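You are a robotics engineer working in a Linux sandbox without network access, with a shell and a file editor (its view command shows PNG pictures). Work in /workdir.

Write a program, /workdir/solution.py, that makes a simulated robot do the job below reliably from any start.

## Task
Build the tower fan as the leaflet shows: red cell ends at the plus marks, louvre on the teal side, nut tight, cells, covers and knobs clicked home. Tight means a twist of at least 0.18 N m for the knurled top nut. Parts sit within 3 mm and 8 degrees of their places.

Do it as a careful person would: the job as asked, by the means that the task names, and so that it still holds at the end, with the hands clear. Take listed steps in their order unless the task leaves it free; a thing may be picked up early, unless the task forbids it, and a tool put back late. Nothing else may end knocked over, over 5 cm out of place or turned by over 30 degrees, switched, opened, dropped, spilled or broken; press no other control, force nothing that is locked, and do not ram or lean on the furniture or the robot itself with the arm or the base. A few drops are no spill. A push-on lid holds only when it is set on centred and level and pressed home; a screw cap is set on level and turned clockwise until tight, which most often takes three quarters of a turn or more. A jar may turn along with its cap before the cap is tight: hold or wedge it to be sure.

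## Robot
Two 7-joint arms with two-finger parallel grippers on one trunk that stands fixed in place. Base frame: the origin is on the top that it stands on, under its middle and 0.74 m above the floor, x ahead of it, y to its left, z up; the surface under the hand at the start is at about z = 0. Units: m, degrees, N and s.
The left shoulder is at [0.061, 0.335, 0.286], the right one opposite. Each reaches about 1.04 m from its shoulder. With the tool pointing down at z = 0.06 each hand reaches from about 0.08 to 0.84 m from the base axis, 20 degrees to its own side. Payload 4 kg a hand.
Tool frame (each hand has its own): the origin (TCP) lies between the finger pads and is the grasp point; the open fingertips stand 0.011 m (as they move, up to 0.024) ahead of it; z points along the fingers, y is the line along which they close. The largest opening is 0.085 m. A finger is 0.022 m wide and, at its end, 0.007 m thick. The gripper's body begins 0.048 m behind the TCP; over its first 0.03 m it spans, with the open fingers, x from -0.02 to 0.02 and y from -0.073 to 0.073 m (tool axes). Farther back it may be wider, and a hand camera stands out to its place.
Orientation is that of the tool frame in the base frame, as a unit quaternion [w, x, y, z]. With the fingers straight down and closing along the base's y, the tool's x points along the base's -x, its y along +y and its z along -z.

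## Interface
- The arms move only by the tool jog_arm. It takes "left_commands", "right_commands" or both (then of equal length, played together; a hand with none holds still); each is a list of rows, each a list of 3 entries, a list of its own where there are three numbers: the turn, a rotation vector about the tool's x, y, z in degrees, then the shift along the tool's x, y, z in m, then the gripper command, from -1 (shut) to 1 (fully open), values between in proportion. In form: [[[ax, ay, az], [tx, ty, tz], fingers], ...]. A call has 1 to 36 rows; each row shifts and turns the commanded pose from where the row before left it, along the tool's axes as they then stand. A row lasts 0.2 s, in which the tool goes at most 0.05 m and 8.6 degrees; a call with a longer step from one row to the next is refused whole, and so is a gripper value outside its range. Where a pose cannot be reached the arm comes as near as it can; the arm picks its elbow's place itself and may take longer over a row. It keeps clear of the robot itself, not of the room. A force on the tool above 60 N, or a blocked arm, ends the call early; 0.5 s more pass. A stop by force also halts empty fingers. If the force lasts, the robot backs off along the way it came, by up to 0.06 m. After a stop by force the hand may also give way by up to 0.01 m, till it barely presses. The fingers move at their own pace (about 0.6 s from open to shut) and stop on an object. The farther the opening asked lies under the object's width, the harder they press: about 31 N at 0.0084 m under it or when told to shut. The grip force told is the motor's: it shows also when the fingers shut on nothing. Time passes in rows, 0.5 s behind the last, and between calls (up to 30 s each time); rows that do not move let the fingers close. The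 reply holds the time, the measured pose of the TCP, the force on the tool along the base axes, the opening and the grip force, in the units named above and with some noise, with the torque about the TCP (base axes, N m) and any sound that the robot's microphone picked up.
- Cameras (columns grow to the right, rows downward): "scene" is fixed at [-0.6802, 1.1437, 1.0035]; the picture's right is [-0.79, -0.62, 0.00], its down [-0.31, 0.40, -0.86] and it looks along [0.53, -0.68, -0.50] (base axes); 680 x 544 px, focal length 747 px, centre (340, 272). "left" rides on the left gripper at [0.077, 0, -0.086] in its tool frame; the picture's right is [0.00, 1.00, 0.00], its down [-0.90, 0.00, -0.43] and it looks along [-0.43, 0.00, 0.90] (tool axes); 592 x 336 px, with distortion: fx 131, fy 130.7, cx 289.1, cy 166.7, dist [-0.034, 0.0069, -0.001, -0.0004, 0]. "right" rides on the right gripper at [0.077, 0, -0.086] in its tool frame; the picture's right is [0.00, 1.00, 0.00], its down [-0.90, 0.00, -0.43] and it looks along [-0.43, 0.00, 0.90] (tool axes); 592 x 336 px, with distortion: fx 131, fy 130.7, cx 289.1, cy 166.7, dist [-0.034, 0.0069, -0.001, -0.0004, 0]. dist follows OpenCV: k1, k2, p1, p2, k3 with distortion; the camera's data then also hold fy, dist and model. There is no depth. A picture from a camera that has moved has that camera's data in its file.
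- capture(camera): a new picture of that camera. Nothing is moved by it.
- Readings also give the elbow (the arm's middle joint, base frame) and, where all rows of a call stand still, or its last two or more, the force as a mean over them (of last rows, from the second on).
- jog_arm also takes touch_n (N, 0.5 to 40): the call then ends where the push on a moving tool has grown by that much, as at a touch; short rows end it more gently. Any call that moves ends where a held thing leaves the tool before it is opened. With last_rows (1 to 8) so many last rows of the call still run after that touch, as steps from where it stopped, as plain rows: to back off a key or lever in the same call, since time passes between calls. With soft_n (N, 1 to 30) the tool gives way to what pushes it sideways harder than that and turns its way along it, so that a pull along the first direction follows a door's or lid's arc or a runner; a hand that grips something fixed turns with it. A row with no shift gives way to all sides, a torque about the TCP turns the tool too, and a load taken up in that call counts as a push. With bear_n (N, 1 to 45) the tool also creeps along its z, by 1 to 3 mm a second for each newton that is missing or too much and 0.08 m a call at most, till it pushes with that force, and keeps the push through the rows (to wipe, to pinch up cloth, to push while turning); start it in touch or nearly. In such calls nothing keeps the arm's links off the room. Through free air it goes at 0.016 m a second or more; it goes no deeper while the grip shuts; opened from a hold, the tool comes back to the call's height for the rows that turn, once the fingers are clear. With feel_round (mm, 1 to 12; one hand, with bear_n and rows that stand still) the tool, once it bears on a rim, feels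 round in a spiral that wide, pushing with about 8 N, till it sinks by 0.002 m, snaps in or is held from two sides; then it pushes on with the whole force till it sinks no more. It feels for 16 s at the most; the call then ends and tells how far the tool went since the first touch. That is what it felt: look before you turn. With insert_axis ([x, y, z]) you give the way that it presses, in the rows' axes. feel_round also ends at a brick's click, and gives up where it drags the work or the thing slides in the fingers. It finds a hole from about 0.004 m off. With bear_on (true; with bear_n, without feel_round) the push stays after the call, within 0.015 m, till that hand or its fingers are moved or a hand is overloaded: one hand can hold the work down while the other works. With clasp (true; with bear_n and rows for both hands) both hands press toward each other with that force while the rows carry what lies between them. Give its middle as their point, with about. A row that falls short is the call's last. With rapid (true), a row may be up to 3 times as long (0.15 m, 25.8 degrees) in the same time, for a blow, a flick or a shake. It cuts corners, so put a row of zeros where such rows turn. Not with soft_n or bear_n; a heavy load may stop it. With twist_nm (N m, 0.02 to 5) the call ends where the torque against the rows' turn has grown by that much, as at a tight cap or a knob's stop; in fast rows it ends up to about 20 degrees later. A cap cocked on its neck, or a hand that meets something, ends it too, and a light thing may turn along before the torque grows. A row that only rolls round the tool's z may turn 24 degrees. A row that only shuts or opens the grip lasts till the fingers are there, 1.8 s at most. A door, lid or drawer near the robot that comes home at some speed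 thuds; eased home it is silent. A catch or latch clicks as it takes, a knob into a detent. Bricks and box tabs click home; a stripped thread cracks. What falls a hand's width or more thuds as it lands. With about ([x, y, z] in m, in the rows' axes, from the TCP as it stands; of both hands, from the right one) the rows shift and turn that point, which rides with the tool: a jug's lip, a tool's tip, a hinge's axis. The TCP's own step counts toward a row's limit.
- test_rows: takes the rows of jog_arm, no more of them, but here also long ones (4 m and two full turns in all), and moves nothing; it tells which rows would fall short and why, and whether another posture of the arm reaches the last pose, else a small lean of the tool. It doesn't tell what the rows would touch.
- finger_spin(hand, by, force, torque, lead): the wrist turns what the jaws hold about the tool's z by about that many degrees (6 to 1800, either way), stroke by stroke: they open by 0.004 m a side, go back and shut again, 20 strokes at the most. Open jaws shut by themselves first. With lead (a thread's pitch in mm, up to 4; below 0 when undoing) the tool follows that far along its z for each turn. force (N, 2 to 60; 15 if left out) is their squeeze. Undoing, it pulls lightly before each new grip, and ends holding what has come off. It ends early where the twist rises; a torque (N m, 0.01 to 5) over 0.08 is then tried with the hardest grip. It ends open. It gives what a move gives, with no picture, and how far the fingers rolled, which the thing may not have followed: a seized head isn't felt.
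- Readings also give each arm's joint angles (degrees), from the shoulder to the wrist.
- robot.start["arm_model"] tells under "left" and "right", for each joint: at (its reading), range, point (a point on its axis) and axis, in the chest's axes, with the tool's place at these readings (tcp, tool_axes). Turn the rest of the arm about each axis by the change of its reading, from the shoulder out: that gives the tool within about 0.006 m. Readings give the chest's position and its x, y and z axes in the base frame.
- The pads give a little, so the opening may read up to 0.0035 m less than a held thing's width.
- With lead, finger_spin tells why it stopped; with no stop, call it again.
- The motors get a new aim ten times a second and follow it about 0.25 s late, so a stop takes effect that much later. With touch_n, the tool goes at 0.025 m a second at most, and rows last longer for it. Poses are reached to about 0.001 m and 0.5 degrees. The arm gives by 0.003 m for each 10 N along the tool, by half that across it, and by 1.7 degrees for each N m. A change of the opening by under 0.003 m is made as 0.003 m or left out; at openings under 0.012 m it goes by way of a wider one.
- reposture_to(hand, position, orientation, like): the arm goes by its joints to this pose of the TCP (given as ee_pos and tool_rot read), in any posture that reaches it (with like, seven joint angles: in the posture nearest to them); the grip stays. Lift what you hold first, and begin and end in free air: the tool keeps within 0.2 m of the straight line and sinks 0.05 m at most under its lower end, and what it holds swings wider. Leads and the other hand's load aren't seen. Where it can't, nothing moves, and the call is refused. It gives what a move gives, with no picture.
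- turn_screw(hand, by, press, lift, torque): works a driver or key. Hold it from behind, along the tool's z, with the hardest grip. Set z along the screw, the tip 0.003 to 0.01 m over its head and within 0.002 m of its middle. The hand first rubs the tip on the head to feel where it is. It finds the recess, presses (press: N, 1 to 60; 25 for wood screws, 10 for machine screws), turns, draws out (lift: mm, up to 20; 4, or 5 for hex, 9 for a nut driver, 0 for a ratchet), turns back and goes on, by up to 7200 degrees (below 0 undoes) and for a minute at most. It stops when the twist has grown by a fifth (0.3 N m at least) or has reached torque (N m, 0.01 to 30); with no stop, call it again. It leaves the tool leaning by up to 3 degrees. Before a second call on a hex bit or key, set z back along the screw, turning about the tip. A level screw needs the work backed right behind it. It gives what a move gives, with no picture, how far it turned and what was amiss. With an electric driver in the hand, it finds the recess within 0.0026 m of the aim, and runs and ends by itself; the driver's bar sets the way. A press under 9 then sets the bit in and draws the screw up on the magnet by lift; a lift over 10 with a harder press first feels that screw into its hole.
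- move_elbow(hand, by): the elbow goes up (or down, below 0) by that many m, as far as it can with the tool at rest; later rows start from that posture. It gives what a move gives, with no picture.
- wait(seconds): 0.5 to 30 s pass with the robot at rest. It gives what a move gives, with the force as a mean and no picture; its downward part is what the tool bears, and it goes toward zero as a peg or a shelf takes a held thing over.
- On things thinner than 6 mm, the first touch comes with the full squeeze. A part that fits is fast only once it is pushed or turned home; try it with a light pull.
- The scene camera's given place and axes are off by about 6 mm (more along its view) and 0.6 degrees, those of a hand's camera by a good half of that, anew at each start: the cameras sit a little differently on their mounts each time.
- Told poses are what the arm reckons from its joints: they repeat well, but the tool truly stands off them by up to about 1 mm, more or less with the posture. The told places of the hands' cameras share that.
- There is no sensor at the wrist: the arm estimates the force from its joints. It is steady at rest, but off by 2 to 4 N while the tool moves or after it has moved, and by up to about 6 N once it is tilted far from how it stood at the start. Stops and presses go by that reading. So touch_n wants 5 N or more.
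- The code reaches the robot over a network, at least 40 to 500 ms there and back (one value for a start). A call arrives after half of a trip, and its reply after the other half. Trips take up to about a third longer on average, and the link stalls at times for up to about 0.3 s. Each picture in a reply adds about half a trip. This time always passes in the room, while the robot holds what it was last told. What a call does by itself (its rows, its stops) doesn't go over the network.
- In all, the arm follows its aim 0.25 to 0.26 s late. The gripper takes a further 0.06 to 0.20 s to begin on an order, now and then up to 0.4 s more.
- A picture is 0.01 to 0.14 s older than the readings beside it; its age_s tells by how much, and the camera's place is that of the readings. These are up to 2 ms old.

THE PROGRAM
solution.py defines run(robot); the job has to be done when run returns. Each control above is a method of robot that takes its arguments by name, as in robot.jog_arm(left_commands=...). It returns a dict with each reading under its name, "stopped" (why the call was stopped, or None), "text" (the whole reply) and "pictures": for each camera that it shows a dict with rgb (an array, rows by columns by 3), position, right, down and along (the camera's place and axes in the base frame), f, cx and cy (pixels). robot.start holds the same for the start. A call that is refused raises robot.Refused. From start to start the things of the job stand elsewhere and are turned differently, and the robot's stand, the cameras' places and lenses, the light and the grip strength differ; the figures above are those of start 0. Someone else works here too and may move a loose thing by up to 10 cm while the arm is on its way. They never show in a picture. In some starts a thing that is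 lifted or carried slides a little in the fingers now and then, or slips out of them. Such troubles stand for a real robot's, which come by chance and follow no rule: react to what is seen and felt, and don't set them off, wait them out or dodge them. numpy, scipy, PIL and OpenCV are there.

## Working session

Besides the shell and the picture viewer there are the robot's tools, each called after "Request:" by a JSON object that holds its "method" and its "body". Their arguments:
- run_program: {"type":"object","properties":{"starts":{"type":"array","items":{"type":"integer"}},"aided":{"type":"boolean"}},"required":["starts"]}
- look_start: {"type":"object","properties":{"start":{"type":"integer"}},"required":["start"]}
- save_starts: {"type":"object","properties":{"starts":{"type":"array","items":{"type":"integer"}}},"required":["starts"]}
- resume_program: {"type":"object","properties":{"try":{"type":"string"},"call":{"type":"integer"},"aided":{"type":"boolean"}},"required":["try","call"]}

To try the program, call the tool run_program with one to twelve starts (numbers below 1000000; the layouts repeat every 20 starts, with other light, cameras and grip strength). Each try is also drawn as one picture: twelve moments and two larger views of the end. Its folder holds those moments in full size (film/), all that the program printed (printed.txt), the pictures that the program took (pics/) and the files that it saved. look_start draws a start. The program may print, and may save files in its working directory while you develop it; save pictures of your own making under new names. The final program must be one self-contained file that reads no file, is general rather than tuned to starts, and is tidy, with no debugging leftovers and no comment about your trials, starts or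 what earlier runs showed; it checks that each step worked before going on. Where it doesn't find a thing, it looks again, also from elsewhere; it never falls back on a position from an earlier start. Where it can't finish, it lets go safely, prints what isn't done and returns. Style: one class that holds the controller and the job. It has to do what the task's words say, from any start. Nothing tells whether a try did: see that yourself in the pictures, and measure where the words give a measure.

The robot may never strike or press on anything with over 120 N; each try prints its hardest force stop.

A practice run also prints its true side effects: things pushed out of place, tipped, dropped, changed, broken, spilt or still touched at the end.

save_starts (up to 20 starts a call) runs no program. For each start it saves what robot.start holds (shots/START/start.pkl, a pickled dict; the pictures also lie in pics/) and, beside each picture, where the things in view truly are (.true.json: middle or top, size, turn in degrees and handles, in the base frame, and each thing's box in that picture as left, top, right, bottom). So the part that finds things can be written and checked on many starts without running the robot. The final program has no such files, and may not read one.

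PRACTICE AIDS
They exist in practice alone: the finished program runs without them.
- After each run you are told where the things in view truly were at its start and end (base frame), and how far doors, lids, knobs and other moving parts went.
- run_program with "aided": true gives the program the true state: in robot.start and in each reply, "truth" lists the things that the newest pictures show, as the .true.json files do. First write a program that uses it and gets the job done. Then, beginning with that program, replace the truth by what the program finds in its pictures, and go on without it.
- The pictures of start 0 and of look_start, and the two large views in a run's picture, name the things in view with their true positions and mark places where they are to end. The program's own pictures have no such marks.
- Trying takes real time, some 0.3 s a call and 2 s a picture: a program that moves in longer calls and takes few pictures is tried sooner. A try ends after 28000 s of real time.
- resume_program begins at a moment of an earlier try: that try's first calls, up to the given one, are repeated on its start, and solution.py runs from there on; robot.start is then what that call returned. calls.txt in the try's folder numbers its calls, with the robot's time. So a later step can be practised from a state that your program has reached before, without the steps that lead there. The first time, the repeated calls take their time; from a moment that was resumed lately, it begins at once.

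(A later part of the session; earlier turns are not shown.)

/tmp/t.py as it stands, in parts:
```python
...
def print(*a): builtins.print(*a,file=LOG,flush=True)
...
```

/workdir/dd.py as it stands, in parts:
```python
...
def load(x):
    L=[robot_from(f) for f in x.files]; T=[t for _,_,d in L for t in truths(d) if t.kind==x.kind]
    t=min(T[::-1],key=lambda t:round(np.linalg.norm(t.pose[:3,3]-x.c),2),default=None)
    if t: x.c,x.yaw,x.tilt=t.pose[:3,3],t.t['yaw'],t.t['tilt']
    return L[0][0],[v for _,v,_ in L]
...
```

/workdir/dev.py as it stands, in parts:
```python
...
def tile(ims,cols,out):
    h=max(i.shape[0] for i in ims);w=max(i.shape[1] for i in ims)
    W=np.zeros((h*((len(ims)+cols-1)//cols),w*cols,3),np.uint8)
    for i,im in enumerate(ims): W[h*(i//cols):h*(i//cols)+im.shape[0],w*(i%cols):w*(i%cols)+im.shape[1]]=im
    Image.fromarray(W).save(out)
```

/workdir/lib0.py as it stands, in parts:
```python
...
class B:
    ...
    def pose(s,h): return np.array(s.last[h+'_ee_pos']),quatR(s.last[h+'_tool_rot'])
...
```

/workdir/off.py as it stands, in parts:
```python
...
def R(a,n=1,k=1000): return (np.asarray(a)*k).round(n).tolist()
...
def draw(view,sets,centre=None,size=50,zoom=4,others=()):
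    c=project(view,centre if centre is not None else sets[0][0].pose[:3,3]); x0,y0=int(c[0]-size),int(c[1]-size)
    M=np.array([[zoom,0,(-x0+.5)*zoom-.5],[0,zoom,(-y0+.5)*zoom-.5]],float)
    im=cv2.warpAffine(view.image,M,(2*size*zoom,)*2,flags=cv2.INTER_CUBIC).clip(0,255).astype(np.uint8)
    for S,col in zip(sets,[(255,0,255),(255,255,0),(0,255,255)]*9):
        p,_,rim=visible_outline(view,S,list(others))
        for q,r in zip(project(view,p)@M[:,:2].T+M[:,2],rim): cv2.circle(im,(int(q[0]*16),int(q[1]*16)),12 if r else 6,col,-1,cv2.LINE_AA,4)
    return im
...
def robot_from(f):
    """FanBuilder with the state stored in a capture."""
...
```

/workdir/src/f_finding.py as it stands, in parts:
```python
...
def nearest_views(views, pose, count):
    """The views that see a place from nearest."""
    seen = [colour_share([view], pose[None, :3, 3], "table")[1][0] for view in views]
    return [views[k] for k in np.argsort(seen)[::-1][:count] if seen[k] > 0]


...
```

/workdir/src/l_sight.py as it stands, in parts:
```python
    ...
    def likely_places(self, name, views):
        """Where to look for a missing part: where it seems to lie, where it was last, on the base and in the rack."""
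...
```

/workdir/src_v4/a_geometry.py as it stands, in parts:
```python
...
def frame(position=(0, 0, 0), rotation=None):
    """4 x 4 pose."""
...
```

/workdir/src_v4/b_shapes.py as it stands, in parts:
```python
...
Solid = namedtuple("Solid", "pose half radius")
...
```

```bash
cd /workdir && cat > lg.sh <<'E'
#!/bin/bash
# lg.sh RUN from to n width
sed -n "/$2/,/$3/p" runs/$1/log.txt | grep -v "things\|RECOVER\|was dropped" | sed 's/tilt/t/; s/| nominal.*//; s/jog_arm//; s/\.0\b//g; s/, / /g; s/err /e/; s/stopped in row.*as much as was.*/TOUCH/; s/the [a-z]* tool went since the first touch/went/; s/[{}]//g'"; s/'//g" | grep -v "${6:-zzzz}" | cut -c1-${5:-140} | head -${4:-30}
E
chmod +x lg.sh; ./lg.sh 018_start102 "FORCED 1574" END 38 150 tower; echo; ./lg.sh 018_start102 "FORCED 1296" "== top" 14 150 tower
```

```text
  FORCED 1574 nut [344 -237 210]
  INSPECT 1648 nut [164 -534 10] sup 0.59 ([164 -534 10] e[1 0.9 -0.4] yaw 0 t 178.6/180)
  BRING_OUT 1648 [([164 -534 10] 180)]
  aim 1652 nut [0.55] [] moved [0.4 -0.5 0] e[1.5 0.4 0] yaw 0 t 180/180
  grasp right pitch -36 / 36 [164 -535 10] w 24 40 cost 2.3
  REFUSED 1659 reposture_to [305 102 425] [30 4 1 128 78 -58 -79] nut posture_to was refused: it found no way there; nothing moved
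  REFUSED 1660 reposture_to [362 61 312] [34 7 3 125 95 -35 -35] nut posture_to was refused: it found no way there; nothing moved
  # 1666  touch_n: 7 [264.1 87.5 27.1] z 13.3 F [-2.5 -0.7 2.5] Tz -0.16 w 0.0248 |  TOUCH
  aim 1670 nut [0.36] [] moved [-1.1 -2.4 -0] e[-2.1 -1.4 -0.9] yaw 0 t 90/90
  set down nut [254 103 12] e[-2.1 -1.4 -0.9] yaw 0 t 90/90
  BRING_OUT 1670 [([254 103 12] 90)]
  aim 1675 nut [0.26] [] moved [0 0 0] e[-2.1 -1.4 -0.9] yaw 0 t 90/90
nut: the nut is not where it was
  INSPECT 1757 nut [253 104 10] sup 0.34 ([257 103 11] e[0.6 -1 -1.7] yaw 0 t 131.9/90)
  BRING_OUT 1757 [([257 103 11] 132)]
  aim 1765 nut [0.34] [] moved [-0.8 -0.6 0] e[-0.2 -1.5 -1.7] yaw 0 t 131.9/90
  grasp right pitch -18 / 66 [256 102 11] w 24 40 cost 1.5
  aim 1778 nut [0.24] [] moved [0 0 0] e[2 -1 0.1] yaw 0 t 90/60
nut: the nut is not where it was
  INSPECT 1858 nut [240 120 10] sup 0.31 ([237 123 12] e[-1 2.4 0.3] yaw 0 t 91.7/60)
  BRING_OUT 1858 [([237 123 12] 90)]
  aim 1862 nut [0.35] [] moved [-1.2 0.2 0] e[-2.2 2.6 0.1] yaw 0 t 90/60
  grasp left pitch -24 / 66 [236 124 12] w 24 40 cost 2
  REFUSED 1868 reposture_to [302 17 206] [85 48 -0 91 44 95 -150] nut posture_to was refused: it found no way there; nothing moved
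  # 1874  touch_n: 7 [301.9 16.9 20.8] z 10.4 F [-1.4 -3.7 -5.3] Tz 0.23 w 0.0268 |  TOUCH
  aim 1878 nut [0.34 0.36] [0.25 0.37 0.03 0 0.03 0.03] moved [-1 -6.6 0] e[7 -0.6 -3] yaw 0 t 0/90
  set down nut [314 23 10] e[7 -0.6 -3] yaw 0 t 0/90
  aim 1881 nut [0.41] [0.46] moved [-4.7 -3.4 -0] e[2.3 -4 -3] yaw 0 t 0/90
  grasp left pitch 0 / 0 [309 20 10] w 25 41 cost 0.5
  hold 1889 [0.42 0.43 0.43] 58 moved [-1.3 -0.4 -0.4] [0.1 -0.1 -0] e[2.2 -1.9 -1.7] yaw 0 t 0.2/92 
  hold 1892 [0.45 0.46 0.46] 58 moved [-1.3 -0.5 -0.3] [0.1 -0.1 0] e[1.5 -2 -2.4] yaw 0 t 0.3/92 
  home 149.6
  # 1894   [282.1 -201.7 191.8] z 168.8 F [1.7 -4.3 -3.7] Tz -0.02 w 0.0276 | 
  # 1895  touch_n: 8 [281.7 -201.8 185.8] z 162.8 F [1.4 -3.2 0.4] Tz 0.07 w 0.0276 |  TOUCH
  # 1896  bear_n: 12 feel_round: 4 [267.5 -203.2 172.4] z 149.5 F [-0.2 -3.6 -0.1] Tz 0.02 w 0.0272 |  went: [-0.0147 -0.0012 -0.0132] stopped in row 
  # 1897  touch_n: 8 [267.4 -203 177.9] z 155 F [2.4 -4 -3.3] Tz -0.19 w 0.0272 | 
  hold 1898 [0.4 0.42 0.45] 58 moved [-0.6 -0.2 -0.4] [0 -0.1 0] e[2.5 -3.1 -4] yaw 0 t 0.6/72 
  # 1899 finger_spin hand: left by: 1080 force: 20 torque: 0.07 lead: 1 [268 -200.5 188.7] z 165.8 F [1.5 -3.8 -2.3] Tz -0.11 w 0 | fingers rolled: 23

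  FORCED 1296 mesh [281 -222 243]
  INSPECT 1370 mesh [404 -329 10] sup 0.91 ([404 -330 2] e[0.8 1.4 -0.2] yaw -0.3 t 89.9/90)
  BRING_OUT 1370 [([404 -330 2] 90)]
  aim 1378 mesh [0.89] [] moved [0.3 -1.3 0.1] e[1.1 0 -0.4] yaw -0.1 t 90/90
  grasp left pitch 24 / -66 [404 -331 2] w 55 71 cost 2.5
  # 1389  touch_n: 7 [314.9 25.4 23.2] z 3.1 F [1.5 -2.9 -0.6] Tz 0.19 w 0.0549 |  TOUCH
  aim 1393 mesh [0.92] [] moved [0.3 -0.8 0.1] e[0.3 0.2 -0.4] yaw -0.3 t 90/90
  set down mesh [315 29 2] e[0.3 0.2 -0.4] yaw -0.3 t 90/90
  aim 1401 mesh [0.94] [] moved [-0.4 -0.6 -0] e[-0 -0.4 -0.4] yaw -0.4 t 90/90
  grasp right pitch -34 / 56 [315 29 2] w 55 71 cost 5
mesh: the right arm finds no free way
mesh: the right arm finds no free way
  REFUSED 1412 reposture_to [268 -195 397] [15 -21 40 131 134 -80 -36] mesh posture_to was refused: it found no way there; nothing moved
  hold 1417 [0.52 0.51 0.53] 129 moved [-0 0.5 -0.1] [-0.2 1.5 -0.8] e[0.4 -0.3 -2.2] yaw 0 t 1.7/1 
```

```bash
cd /workdir && ./lg.sh 018_start107 "LOST 153" END 16 150 tower; echo; ./lg.sh 018_start109 "FORCED 100" "== first cover" 44 130 "tower\|hold"
```

```text
  LOST 153  [174 -226 213] after 22.6 s  heard: thud stopped in row 5 (left hand): the held thing left the too
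first cell: the cell has left the fingers
  INSPECT 229 cell [170 -228 70] sup 0.68 ([111 -239 25] e[1.2 0.2 1] yaw -0.4 t 31.4/37)
  REFUSED 251 reposture_to [103 -254 216] [6 -22 -34 138 -9 70 -153] None posture_to was refused: it found no way there; nothing moved
  REFUSED 254 reposture_to [103 -254 216] [6 -22 -34 138 -9 70 -153] None posture_to was refused: it found no way there; nothing moved
  REFUSED 256 reposture_to [103 -254 216] [6 -22 -34 138 -9 70 -153] None posture_to was refused: it found no way there; nothing moved
  REFUSED 258 reposture_to [103 -254 216] [6 -22 -34 138 -9 70 -153] None posture_to was refused: it found no way there; nothing moved
  INSPECT 264 cell [111 -239 25] sup 0.69 ([111 -239 25] e[1.3 -0.2 0.8] yaw 0 t 31.5/37)
  BRING_OUT 264 [([111 -239 25] 32)]
  aim 269 cell [0.74] [] moved [-0.1 0.1 0] e[1.2 -0.2 0.8] yaw -0.3 t 31.5/37
  grasp left pitch -10 / -42 [111 -239 25] w 18 34 cost 2.2
  # 280  touch_n: 7 [232.3 -12.8 28] z 9.5 F [1.2 0.7 -0.9] Tz 0.1 w 0.018 |  TOUCH
  aim 284 cell [0.74] [0.73] moved [-0.9 -0.7 -0] e[1.1 0.3 -0.2] yaw -0.1 t 0/22
  set down cell [224 -16 9] e[1.1 0.3 -0.2] yaw -0.1 t 0/22
  aim 287 cell [0.72] [0.72] moved [-0 -0.2 0] e[1.1 0.2 -0.2] yaw 0.1 t 0/22
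  grasp left pitch -24 / -24 [224 -16 9] w 18 34 cost 2.8

  FORCED 100 cell [156 -191 193]
  INSPECT 179 cell [156 -191 70] sup 0.66 ([156 -191 27] e[0.4 -0.8 0.3] yaw -0.4 t 7.4/8)
  aim 188 cell [0.65] [] moved [0.5 0.1 0] e[1 -0.7 0.3] yaw -0 t 7.4/8
  grasp right pitch -41 / -48 [157 -191 27] w 18 34 cost 2.1
  home 23.3
  # 207   [103.3 -142.7 64] z 43.2 F [-0.4 1.4 0.7] Tz 0.16 w 0.0179 | 
  # 208  touch_n: 5.5 [103.3 -142.5 52.2] z 31.4 F [0 1.6 1.7] Tz 0.14 w 0.0179 |  TOUCH
  # 210   [103.2 -141 64.5] z 43.5 F [-2.3 -0.2 0.7] Tz 0.15 w 0.0179 | 
  # 211  touch_n: 5.5 [103.8 -140.4 48.6] z 27.6 F [-0.5 0.5 1.6] Tz 0.32 w 0.0179 |  TOUCH
  # 221  touch_n: 34 [101 -144.7 64.3] z None F [0.4 1.5 4.2] Tz 0.21 w 0 |  TOUCH
  pressed cell 34 excess 5.6 clicked False
  # 227  touch_n: 40 [101.2 -144.8 64.2] z None F [0 1.4 4.7] Tz 0.19 w 0 |  TOUCH
  pressed cell 40 excess 5.4 clicked False
second cell: the second cell does not go home
  aim 285 cell [0.7 0.6] [] moved [-2.8 -5.4 0.1] e[-1.4 -5.3 -0.8] yaw -0.2 t 0/13
  grasp right pitch -36 / -36 [97 -156 29] w 18 34 cost 1.8
  home 24.1
  # 301   [100.7 -146.2 62.1] z 44.4 F [-0.8 1.7 0] Tz 0.19 w 0.0179 | 
  # 302  touch_n: 5.5 [100.7 -146.3 59.5] z 41.9 F [-0.2 1.4 1.5] Tz 0.22 w 0.0179 |  TOUCH
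  # 304   [102.5 -141 61.7] z 44.1 F [-1.1 0.8 0.3] Tz 0.13 w 0.0179 | 
  # 305  touch_n: 5.5 [103.1 -140.5 59.2] z 41.6 F [-1.6 1.3 1.7] Tz 0.2 w 0.0179 |  TOUCH
  # 307   [100 -147.2 61.5] z 43.7 F [-1.4 1.6 -0.5] Tz 0.16 w 0.0179 | 
  # 308  touch_n: 5.5 [100.1 -147.1 59.8] z 42 F [-0.8 2.2 0.8] Tz 0.12 w 0.0179 |  TOUCH
  # 310   [101.3 -144.3 61.3] z 43.6 F [-1 2.2 0.1] Tz 0.16 w 0.0179 | 
  # 311  touch_n: 5.5 [101 -144.3 59.5] z 41.8 F [-0.8 2.4 1.7] Tz 0.14 w 0.0179 |  TOUCH
  # 313   [102 -142 62] z 43.8 F [-1.7 0.9 -1.1] Tz 0.11 w 0.0179 | 
  # 314  touch_n: 5.5 [102.2 -142.1 59.1] z 40.9 F [-1.3 1.3 1.4] Tz 0.08 w 0.0179 |  TOUCH
second cell: the second cell does not go in
  home 24.1
  # 325   [101 -145.6 61.4] z 43.6 F [-0.7 1.9 0.2] Tz 0.31 w 0.0179 | 
  # 326  touch_n: 5.5 [101.6 -145.6 59.4] z 41.6 F [-0.6 2.1 1.6] Tz 0.35 w 0.0179 |  TOUCH
  # 328   [102.6 -141.2 61.8] z 43.9 F [0.6 1.6 0.1] Tz 0.07 w 0.0179 | 
  # 329  touch_n: 5.5 [102.8 -141 59] z 41.1 F [1 1.8 1.9] Tz 0.05 w 0.0179 |  TOUCH
  # 331   [100.7 -148.1 62.5] z 44.5 F [-1.1 2.5 0.6] Tz 0.17 w 0.0179 | 
  # 332  touch_n: 5.5 [100.6 -147.9 59.7] z 41.7 F [-0.8 2.1 2] Tz 0.21 w 0.0179 |  TOUCH
  # 334   [102.3 -143.6 61.9] z 44.1 F [-0.9 1.6 0] Tz 0.25 w 0.0179 | 
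  # 335  touch_n: 5.5 [102.3 -143.7 59.6] z 41.7 F [-1 2.1 0] Tz 0.3 w 0.0179 |  TOUCH
  # 337   [103.3 -142.5 61.8] z 44 F [-0.5 1.1 -0.4] Tz 0.18 w 0.0179 | 
  # 338  touch_n: 5.5 [103 -143.2 59.1] z 41.3 F [-0.7 1.1 2] Tz 0.2 w 0.0179 |  TOUCH
second cell: the second cell does not go in
  home 24.1
  # 349   [100.7 -145.2 62.3] z 43.5 F [-0.3 0.7 -0.2] Tz 0.19 w 0.0156 | 
  # 350  touch_n: 5.5 [100.6 -145.1 60.4] z 41.6 F [-0.8 1.6 1.4] Tz 0.29 w 0.0156 |  TOUCH
  # 352   [103 -141 63.1] z 40.8 F [-0.7 2.1 0.9] Tz 0.19 w 0.0156 | 
```

```bash
cd /workdir && ./lg.sh 018_start109 "FORCED 100" "== first cover" 22 150 "#\|pressed"; echo;  ./lg.sh 018_start107 "LOST 323" END 9 150 tower;  ./lg.sh 018_start100 "FORCED 67" END 90 150 "tower\|INSPECT\|aim.*base\|grasp.*w 6 " | tail -22
```

```text
  FORCED 100 cell [156 -191 193]
  INSPECT 179 cell [156 -191 70] sup 0.66 ([156 -191 27] e[0.4 -0.8 0.3] yaw -0.4 t 7.4/8)
  aim 188 cell [0.65] [] moved [0.5 0.1 0] e[1 -0.7 0.3] yaw -0 t 7.4/8
  grasp right pitch -41 / -48 [157 -191 27] w 18 34 cost 2.1
  hold 196 [0.77 0.83] 84 moved [0.9 0.1 -1.3] [0 -1.3 0.1] e[1.6 0.7 1.2] yaw -0.2 t 1.3/5 
  tower 196 0.11 211 moved [-59.3 36.6 -0] e[-0.6 -2.5 0.4] yaw -1.5 t 0/0
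  hold 199 [0.64 0.82] 85 moved [4.6 0 -1.9] [0.1 4.8 0.1] e[2.2 3.5 -1.3] yaw 0.2 t 6.2/4 
  tower 199 0.78 204 moved [2.3 3.3 -0.7] e[1.6 0.8 -0.3] yaw -0.3 t 0/0
  hold 202 [0.82 0.83] 106 moved [-0.1 0.1 0.1] [-0 -0.2 0] e[3.2 3.2 -1.5] yaw 0.1 t 0.1/8 
  tower 202 0.78 193 moved [0.3 0.4 -0] e[1.9 1.2 -0.3] yaw -0.1 t 0/0
  hold 205 [0.84 0.84] 106 moved [1.4 0.1 0] [0.2 0.5 0.2] e[2.8 3.5 -2.4] yaw -0.7 t 0.6/7 
  tower 205 0.71 279 moved [-0.4 -1.1 0.6] e[1.6 0.1 0.3] yaw 0.1 t 0/0
  home 23.3
  hold 209 [0.78 0.78] 106 moved [1.3 0.2 0.7] [0.2 1.1 0.3] e[3.2 3.3 -2.8] yaw -0.7 t 0.5/9 
  hold 212 [0.79 0.79] 106 moved [3.4 0.2 1.3] [0.3 2.4 0.3] e[2.5 3.9 -4.3] yaw -0.8 t 1.7/13 
  tower 219 0.7 385 moved [-0.5 -1 0.4] e[2.1 0.1 0.7] yaw -0 t 0/0
  tower 225 0.69 390 moved [-0.3 -0.1 0] e[1.8 -0 0.7] yaw -0 t 0/0
second cell: the second cell does not go home
  tower 285 0.7 357 moved [0.2 -0.1 0.1] e[1.6 0.1 0.8] yaw 0 t 0/0
  aim 285 cell [0.7 0.6] [] moved [-2.8 -5.4 0.1] e[-1.4 -5.3 -0.8] yaw -0.2 t 0/13
  grasp right pitch -36 / -36 [97 -156 29] w 18 34 cost 1.8
  hold 293 [0.45 0.57 0.57] 67 moved [-2.7 0.1 -1.5] [0 -7.1 0.1] e[-2.6 -7 1.5] yaw -0.3 t 7/13 

  LOST 323  [163 -93 216] after 13.4 s  heard: thud stopped in row 21 (left hand): the held thing left the to
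second cell: the cell has left the fingers
  INSPECT 400 cell [96 -29 10] sup 0.49 ([96 -29 9] e[1 1 0.2] yaw 0.1 t 0/85)
  BRING_OUT 400 [([96 -29 9] 0)]
second cell: the cell cannot be reached
  REFUSED 419 reposture_to [-4 215 280] [-163 -39 32 130 20 85 17] None posture_to was refused: it found no way there; nothing moved
  REFUSED 422 reposture_to [-4 215 280] [-163 -39 32 130 20 85 17] None posture_to was refused: it found no way there; nothing moved
  REFUSED 425 reposture_to [-4 215 280] [-163 -39 32 130 20 85 17] None posture_to was refused: it found no way there; nothing moved
  REFUSED 428 reposture_to [-4 215 280] [-163 -39 32 130 20 85 17] None posture_to was refused: it found no way there; nothing moved
  set down base [195 -165 -0] e[-0.6 -0.9 -0] yaw -0.4 t 0/0
  BRING_OUT 1163 [([180 -149 26] 5)]
  aim 1167 cell [0.27] [] moved [0 0 0] e[-29.8 -5.5 0.5] yaw -14.3 t 5.4/175
first cell: the cell is not where it was
  REFUSED 1188 reposture_to [35 279 340] [87 -38 -6 122 -4 96 74] None posture_to was refused: it found no way there; nothing moved
  REFUSED 1190 reposture_to [35 279 340] [87 -38 -6 122 -4 96 74] None posture_to was refused: it found no way there; nothing moved
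  REFUSED 1192 reposture_to [35 279 340] [87 -38 -6 122 -4 96 74] None posture_to was refused: it found no way there; nothing moved
  REFUSED 1196 reposture_to [35 279 340] [87 -38 -6 122 -4 96 74] None posture_to was refused: it found no way there; nothing moved
  # 1295  touch_n: 7 [165.1 -165.8 146] z 0.2 F [0.6 -0.3 -1.5] Tz 0.16 w 0.0056 |  stops so far: 1 the hardest at 84 N TOUCH
  set down base [164 -167 -0] e[-0.2 -0.6 -0] yaw 0 t 0/0
  BRING_OUT 1299 [([209 -143 27] 6)]
  aim 1303 cell [0.45] [] moved [-2.7 0.5 0] e[28.6 1.2 0.9] yaw -3.1 t 6/175
  grasp left pitch -24 / -24 [207 -143 27] w 65 81 cost 1.3
  # 1306   [213.7 -140.7 43] z None F [0.3 1.5 2.2] Tz -0.01 w 0.0124 |  stops so far: 1 the hardest at 84 N stopped in row 2 (left hand): the held th
first cell: the cell is not between the fingers
  # 1457  touch_n: 7 [195.5 -179.9 146.4] z 0.5 F [-1.3 1.6 -2.7] Tz 0.1 w 0.006 |  stops so far: 1 the hardest at 84 N TOUCH
  set down base [195 -180 -0] e[-0.4 -0.8 -0] yaw 0.1 t 0/0
  BRING_OUT 1461 [([173 -170 26] 6)]
  aim 1465 cell [0.28] [] moved [0 0 0] e[-35.5 -12.4 0.4] yaw -9.7 t 5.7/175
first cell: the cell is not where it was
Not done: first cell second cell first cover second cover ring motor first drum second drum third drum first side second side louvre mesh top plate nu
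END 1469 3406.3
```

```bash
cd /workdir && tail -12 runs/018_start107/log.txt | cut -c1-170; grep -h REFUSED runs/018*/log.txt | wc -l; grep -h "no free way" runs/018*/log.txt | wc -l;  ./lg.sh 018_start108 "1021" "== top" 8 170 tower; ./lg.sh 018_start108 "FORCED 748" "1021" 30 130 "tower\|REF" | tail -8
```

```text
  REFUSED 945 reposture_to [346.0, -118.0, 251.0] [35.0, 23.0, 1.0, 110.0, 112.0, -47.0, -16.0] cell posture_to was refused: it found no way there; nothing moved
  REFUSED 946 reposture_to [306.0, -119.0, 227.0] [33.0, 27.0, -2.0, 111.0, 113.0, -51.0, -14.0] cell posture_to was refused: it found no way there; nothing moved
  REFUSED 947 reposture_to [395.0, -177.0, 275.0] [34.0, 25.0, -6.0, 108.0, 95.0, -35.0, 15.0] cell posture_to was refused: it found no way there; nothing moved
  REFUSED 950 reposture_to [226.0, -14.0, 207.0] [32.0, 25.0, 4.0, 119.0, 126.0, -66.0, -39.0] cell posture_to was refused: it found no way there; nothing moved
  REFUSED 951 reposture_to [343.0, -138.0, 269.0] [35.0, 24.0, -0.0, 107.0, 112.0, -50.0, -14.0] cell posture_to was refused: it found no way there; nothing moved
  REFUSED 952 reposture_to [262.0, -189.0, 258.0] [40.0, 28.0, -4.0, 113.0, 96.0, -50.0, -15.0] cell posture_to was refused: it found no way there; nothing moved
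  REFUSED 953 reposture_to [264.0, -106.0, 232.0] [34.0, 26.0, -0.0, 115.0, 112.0, -57.0, -26.0] cell posture_to was refused: it found no way there; nothing moved
  REFUSED 956 reposture_to [256.0, -29.0, 207.0] [31.0, 28.0, 4.0, 112.0, 127.0, -68.0, -41.0] cell posture_to was refused: it found no way there; nothing moved
  REFUSED 957 reposture_to [317.0, -195.0, 263.0] [37.0, 27.0, -8.0, 108.0, 100.0, -41.0, -8.0] cell posture_to was refused: it found no way there; nothing moved
  REFUSED 958 reposture_to [296.0, -139.0, 245.0] [37.0, 25.0, 0.0, 112.0, 107.0, -52.0, -30.0] cell posture_to was refused: it found no way there; nothing moved
  REFUSED 959 reposture_to [364.0, -105.0, 220.0] [33.0, 28.0, 3.0, 110.0, 110.0, -51.0, -9.0] cell posture_to was refused: it found no way there; nothing moved
END 959 2127.0
37
3
  # 1021 reposture_to hand: right [179.2 -607.8 77.8] z None F [-4.5 4.9 1.3] Tz -0.52 w 0.0853 | stops so far: 1 the hardest at 64 N stopped (right hand): the force on t
mesh: the right arm was stopped: stopped (right hand): the force on the tool passed its limit at 64 N (the readings are from after the stop); the commanded pose is now th
  INSPECT 1098 knob [418 -573 10] sup 0.58 ([417 -573 7] e[-0.8 2 -0.3] yaw 0 t 1/0)
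  INSPECT 1121 knob [216 -774 10] sup 0.64 ([215 -773 6] e[-203.3 -198.4 -0.6] yaw 0 t 1.2/0)
  INSPECT 1151 nut [167 -495 10] sup 0.31 ([125 -494 15] e[-47.3 18.7 1.9] yaw 0 t 98.4/90)
  # 1157  touch_n: 14 [92.3 -651.9 153.1] z None F [0 0.4 1.3] Tz 0.07 w 0 |  stops so far: 1 the hardest at 64 N TOUCH
  pressed mesh 14 excess -4.3 clicked False
mesh: the mesh is not in its place
  INSPECT 818 mesh [368 -219 70] sup 0.79 ([367 -219 73] e[-2.1 0.8 0.3] yaw 0.4 t 0.2/0)
mesh: the base is not where it was
mesh: the base is not where it was
mesh: the base is not where it was
  # 968   [176.4 -588.8 283.1] z None F [0.6 2.4 -1.7] Tz -0.04 w 0 |  heard: thud stopped in row 9 (right hand): the held thing l
  # 1000   [452.3 -705.3 258.9] z None F [-0.7 -0.2 -0.3] Tz -0.09 w 0.0853 |  heard: thud
  INSPECT 1005 knob [252 -596 10] sup 0.21 ([198 -603 9] e[-16.8 171.2 1.7] yaw 0 t 158.5/0)
  # 1021 reposture_to hand: right [179.2 -607.8 77.8] z None F [-4.5 4.9 1.3] Tz -0.52 w 0.0853 | stops so far: 1 the hardest at 6
```

```bash
cd /workdir && grep -n "grasp" runs/018_start107/log.txt | tail -2; sed -n '925,960p' runs/018_start107/calls.txt | cut -c1-200 | head -24; ls runs/018_start107/cap* | tail -2; python - <<'E'
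import pickle,glob
f=sorted(glob.glob('/workdir/runs/018_start107/cap*'))[-1]; d=pickle.load(open(f,'rb')); print({k:v for k,v in d['read'].items() if 'joint' in k or 'pos' in k or 'elbow' in k})
E
```

```text
45:  grasp left pitch -24 / -24 [268.0, -198.0, 9.0] w 18.0 34.0 cost 2.9
97:  grasp left pitch 48 / 48 [97.0, -29.0, 9.0] w 65.0 81.0 cost 3.9
925 2105.5 s jog_arm
926 2107.1 s jog_arm
927 2110.6 s jog_arm
928 2112.7 s reposture_to
929 2116.0 s jog_arm
930 2118.6 s jog_arm
931 2119.8 s jog_arm
932 2122.2 s jog_arm
933 2123.4 s jog_arm
934 2125.8 s jog_arm
935 2127.0 s jog_arm
runs/018_start107/cap_0922_survey.pkl
runs/018_start107/cap_0929_take_cell.pkl
{'left_ee_pos': [0.0956, -0.0297, 0.0668], 'left_joint angles': [56.0, 63.4, -31.5, 78.3, 6.2, 87.4, 147.8], 'left_elbow': [0.275, 0.023, 0.4768], 'right_ee_pos': [0.3296, -0.5005, 0.4012], 'right_joint angles': [-2.7, -0.2, 30.1, 89.4, -0.1, 90.8, 2.8], 'right_elbow': [0.061, -0.336, 0.707], "left joints allow a turn about the tool's z of": [70.0, -360.0], 'chest position': [-0.0001, -0.0, 0.2858]}
```

View /workdir/runs/018_start107/film.png

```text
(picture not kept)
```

```bash
cd /workdir && sed -n '96,106p' runs/018_start107/log.txt | cut -c1-120; grep -h REFUSED runs/01[68]*/log.txt | sed 's/.*\] \[/[/; s/\] .*/]/; s/\.0//g' | sort | uniq -c | sort -rn | awk '{$1=$1};1' | head -40 | tr '\n' ' '; grep -c reposture runs/018*/calls.txt | tr '\n' ' '
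```

```text
  aim 929 cell [0.74] [0.79] moved [0.2, -0.4, -0.0] err [1.6, 1.0, -0.2] yaw -0.1 tilt 0.0/85
  grasp left pitch 48 / 48 [97.0, -29.0, 9.0] w 65.0 81.0 cost 3.9
  REFUSED 937 reposture_to [256.0, -14.0, 207.0] [29.0, 27.0, 4.0, 114.0, 128.0, -68.0, -40.0] cell posture_to was refus
  REFUSED 938 reposture_to [450.0, -194.0, 254.0] [36.0, 29.0, -8.0, 102.0, 99.0, -21.0, -6.0] cell posture_to was refus
  REFUSED 940 reposture_to [256.0, -14.0, 207.0] [29.0, 27.0, 4.0, 114.0, 128.0, -68.0, -40.0] cell posture_to was refus
  REFUSED 941 reposture_to [450.0, -152.0, 239.0] [31.0, 28.0, -8.0, 110.0, 85.0, -26.0, 23.0] cell posture_to was refus
second cell: the left arm finds no free way
Not done: second cell, first cover, second cover, ring motor, first drum, second drum, third drum, first side, second si
  REFUSED 944 reposture_to [256.0, -14.0, 207.0] [29.0, 27.0, 4.0, 114.0, 128.0, -68.0, -40.0] cell posture_to was refus
  REFUSED 945 reposture_to [346.0, -118.0, 251.0] [35.0, 23.0, 1.0, 110.0, 112.0, -47.0, -16.0] cell posture_to was refu
  REFUSED 946 reposture_to [306.0, -119.0, 227.0] [33.0, 27.0, -2.0, 111.0, 113.0, -51.0, -14.0] cell posture_to was ref
4 [87, -38, -6, 122, -4, 96, 74] 4 [6, -22, -34, 138, -9, 70, -153] 4 [-163, -39, 32, 130, 20, 85, 17] 3 [29, 27, 4, 114, 128, -68, -40] 2 [-7, -25, 31, 131, 9, 80, 156] 1 [85, 48, -0, 91, 44, 95, -150] 1 [63, 31, 4, 91, -34, 69, 118] 1 [51, 34, -11, 109, -85, 26, 160] 1 [40, 28, -4, 113, 96, -50, -15] 1 [37, 27, -8, 108, 100, -41, -8] 1 [37, 25, 0, 112, 107, -52, -30] 1 [36, 29, -8, 102, 99, -21, -6] 1 [35, 24, -0, 107, 112, -50, -14] 1 [35, 23, 1, 110, 112, -47, -16] 1 [34, 7, 3, 125, 95, -35, -35] 1 [34, 26, -0, 115, 112, -57, -26] 1 [34, 25, -6, 108, 95, -35, 15] 1 [33, 28, 3, 110, 110, -51, -9] 1 [33,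 27, -2, 111, 113, -51, -14] 1 [32, 25, 4, 119, 126, -66, -39] 1 [31, 28, 4, 112, 127, -68, -41] 1 [31, 28, -8, 110, 85, -26, 23] 1 [30, 4, 1, 128, 78, -58, -79] 1 [27, 26, 4, 105, -37, 71, 136] 1 [15, -21, 40, 131, 134, -80, -36] 1 [10, 25, 0, 129, 105, -57, -32] 1 [-41, 16, -104, 115, 25, 63, -49] runs/018_start100/calls.txt:220 runs/018_start101/calls.txt:140 runs/018_start102/calls.txt:382 runs/018_start103/calls.txt:205 runs/018_start104/calls.txt:143 runs/018_start105/calls.txt:79 runs/018_start106/calls.txt:104 runs/018_start107/calls.txt:194 runs/018_start108/calls.txt:321 runs/018_start109/calls.txt:301 
```

```bash
cd /workdir && ./lg.sh 018_start103 "FORCED 836" END 40 135 "tower\|REF" | awk 'NR<=14 || NR>=22'; ./lg.sh 018_start109 "FORCED 1059" END 16 135 "tower\|REF"
```

```text
  FORCED 836 mesh [381 -257 243]
  INSPECT 913 mesh [381 -257 70] sup 0.73 ([385 -261 71] e[2.7 -4 -2.4] yaw 0.6 t 1.9/0)
  BRING_OUT 913 [([385 -261 71] 2)]
  aim 918 mesh [0.49] [] moved [0.4 -4.7 0] e[3.1 -8.7 -2.3] yaw -4.5 t 1.9/0
  grasp right pitch -64 / -66 [385 -266 71] w 55 71 cost 3.1
mesh: the mesh is not between the fingers
  INSPECT 998 mesh [385 -266 70] sup 0.29 ([485 -171 54] e[103.4 87 -18.7] yaw 5.2 t 27.8/0)
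  INSPECT 1009 mesh [485 -171 54] sup 0.48 ([405 -265 120] e[23.5 -7.1 47] yaw -14.9 t 41.4/0)
  aim 1016 base [0.49 0.47] [0.33 0.33 0] moved [1.7 1.3 0] e[0.6 1.2 -0.2] yaw 0.2 t 0/0
  grasp left pitch -45 / -45 [383 -234 -0] w 6 22 cost 2.4
  # 1025  touch_n: 7 [351.5 -236.9 159.8] z 0.3 F [0.4 -1.4 -4.6] Tz 0.13 w 0.0059 |  TOUCH
  aim 1029 base [0.22 0.16] [0.17 0.19 0.38 0 0.08] moved [-0.2 -1 0] e[0.8 1 0] yaw -0.1 t 0/0
  set down base [360 -241 0] e[0.8 1 0] yaw -0.1 t 0/0
  BRING_OUT 1029 [([405 -265 120] 41)]
  pressed mesh 14 excess -0.7 clicked False
== top plate call 1191 clock 2629.4 cpu 251
  aim 1197 plate [0.72] [0.79] moved [-0 2 0] e[-1.7 0.8 0] yaw -0.2 t 0/0
  grasp left pitch -12 / -12 [178 -317 11] w 58 74 cost 0.8
  FORCED 1204 plate [357 -243 193]
  INSPECT 1278 plate [228 -230 10] sup 0.55 ([230 -230 15] e[1.6 -0.3 4.3] yaw 0.7 t 18/164)
  BRING_OUT 1278 [([230 -230 15] 18)]
  aim 1281 plate [0.64] [] moved [-0.2 1.5 -0] e[1.4 1.2 4.3] yaw -1.1 t 18/164
  grasp left pitch -6 / -24 [229 -229 15] w 75 85 cost 1.8
  # 1290  touch_n: 7 [256.7 86.6 26.1] z 18 F [0.1 0 2.3] Tz 0.3 w 0.0756 |  TOUCH
  aim 1294 plate [0.73] [0.71] moved [-2.2 3.2 0] e[-4.2 5.2 0] yaw -0.4 t 0/180
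  set down plate [253 93 11] e[-4.2 5.2 0] yaw -0.4 t 0/180
  aim 1301 plate [0.49] [0.63] moved [0.1 -5.6 0] e[-4.1 -0.4 0] yaw -0.1 t 0/180
  grasp right pitch 0 / 0 [253 88 11] w 58 74 cost 0.8
  hold 1309 [0.63 0.7] 140 moved [1 0.3 -1.7] [-0.2 2.3 0.2] e[-3.2 -0.9 1.7] yaw 0.4 t 2.3/180 
  hold 1312 [0.59 0.69 0.69] 140 moved [0.7 0.6 -1.4] [-0.2 2.2 -0.2] e[-3.4 -0.6 0.8] yaw 0.9 t 0.4/177 
  home 136.9
  # 1314   [358.1 -241.3 177.5] z 166.8 F [1.1 0.1 -1.5] Tz 0.17 w 0.0581 | 
  # 1315  touch_n: 8 [357.4 -241.3 155.8] z 145.1 F [1.9 1.2 0.9] Tz 0.17 w 0.0581 |  TOUCH
  FORCED 1059 side [153 -144 244]
  INSPECT 1136 side [153 -144 70] sup 0.35 ([149 -127 35] e[-230 254.1 -30.2] yaw 3.3 t 90.4/0)
  BRING_OUT 1136 [([149 -127 35] 90)]
  aim 1140 side [0.38] [] moved [2.9 0.2 -0] e[-227.1 254.4 -30.2] yaw 3.6 t 90.4/0
  grasp left pitch -24 / -66 [152 -127 35] w 10 26 cost 2.2
first side: the side is not between the fingers
  INSPECT 1218 side [152 -127 70] sup 0.33 ([166 -134 34] e[-213.2 247.2 -30.9] yaw 2.5 t 87.3/0)
  BRING_OUT 1218 [([166 -134 34] 87)]
  aim 1225 side [0.35] [] moved [0.3 -0.3 -0] e[-212.9 246.9 -30.9] yaw 5.7 t 87.3/0
  grasp right pitch -37 / -48 [166 -134 34] w 10 26 cost 2.2
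first side: the side is not between the fingers
  INSPECT 1304 side [166 -134 70] sup 0.36 ([152 -126 34] e[-226.9 254.8 -31.1] yaw 3.4 t 87.8/0)
  BRING_OUT 1304 [([152 -126 34] 88)]
  aim 1308 side [0.52] [] moved [1.5 0.8 0] e[-225.4 255.7 -31.1] yaw 2.8 t 87.8/0
  grasp left pitch 21 / 66 [154 -125 34] w 10 26 cost 1.8
first side: the side is not between the fingers
```

```bash
cd /workdir && export OMP_NUM_THREADS=1 OPENBLAS_NUM_THREADS=1; cat > /tmp/l.py <<'E'
exec(open('/workdir/off.py').read())
for r in sorted(glob.glob('runs/018*')):
    d=pickle.load(open(sorted(glob.glob(r+'/cap*'))[-1],'rb')); room=[Solid(*x) for x in d['room']]
    print(r[-3:],[int((s.pose[0,3]-s.half[0])*1000) for s in room[1::2]])
print([int(s.pose[1,3]*1000) for s in room[1::2]])
fs=[f for f in sorted(glob.glob('runs/018_start109/cap*survey*')) if 1059<int(f.split('_')[2])<1136]
L=[robot_from(f) for f in fs]; V=[v for _,v,_ in L]; s=L[0][0]
c=np.array([.48,-.356,0.005]); V2=nearest_views(V,frame(c),4)
tile([draw(v,[],c,60,3) for v in V2],4,'v/a.png')
print(R(s.likely_places('side',V),0))
E
python /tmp/l.py
```

```text
100 [621, 621, 477, 443, 435, 432, 432, 429, 429, 429, 468, 465, 462, 462, 459, 456, 453, 453, 435, 435, 435, 426, 426, 429, 435]
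101 [621, 471, 438, 435, 432, 432, 429, 429, 426, 464, 465, 459, 456, 450, 447, 444, 441, 432, 432, 434, 426, 426, 429, 432, 438]
102 [489, 486, 483, 483, 480, 480, 480, 465, 465, 468, 471, 471, 471, 474, 476, 486, 486, 486, 477, 480, 483, 486, 486, 486, 486]
103 [486, 483, 480, 480, 477, 477, 477, 462, 462, 459, 456, 456, 453, 452, 452, 483, 483, 483, 477, 477, 480, 483, 483, 483, 483]
104 [534, 495, 489, 486, 483, 480, 480, 480, 487, 492, 492, 494, 495, 495, 495, 495, 486, 486, 486, 480, 477, 480, 483, 492, 492]
105 [534, 491, 486, 483, 483, 480, 480, 477, 477, 456, 459, 462, 465, 468, 471, 474, 483, 483, 486, 480, 477, 480, 483, 492, 492]
106 [486, 483, 483, 482, 477, 477, 477, 513, 510, 510, 509, 507, 507, 507, 505, 483, 486, 486, 477, 480, 483, 489, 489, 489, 489]
107 [489, 486, 483, 483, 480, 480, 480, 498, 498, 498, 498, 497, 495, 492, 500, 486, 489, 489, 480, 480, 483, 489, 489, 489, 489]
108 [489, 486, 483, 482, 480, 477, 477, 498, 495, 495, 492, 489, 489, 486, 486, 483, 486, 486, 477, 480, 483, 489, 489, 489, 489]
109 [489, 486, 485, 483, 480, 480, 480, 516, 516, 516, 516, 516, 516, 516, 518, 486, 486, 486, 477, 480, 480, 486, 486, 486, 486]
[-809, -748, -688, -628, -568, -508, -448, -388, -328, -268, -208, -148, -88, -28, 31, 91, 151, 211, 271, 331, 391, 451, 511, 571, 631]
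[[153.0, -144.0, 70.0], [368.0, -403.0, 70.0], [495.0, -226.0, 10.0], [464.0, 321.0, 10.0], [458.0, -633.0, 10.0], [485.0, -697.0, 10.0]]
```

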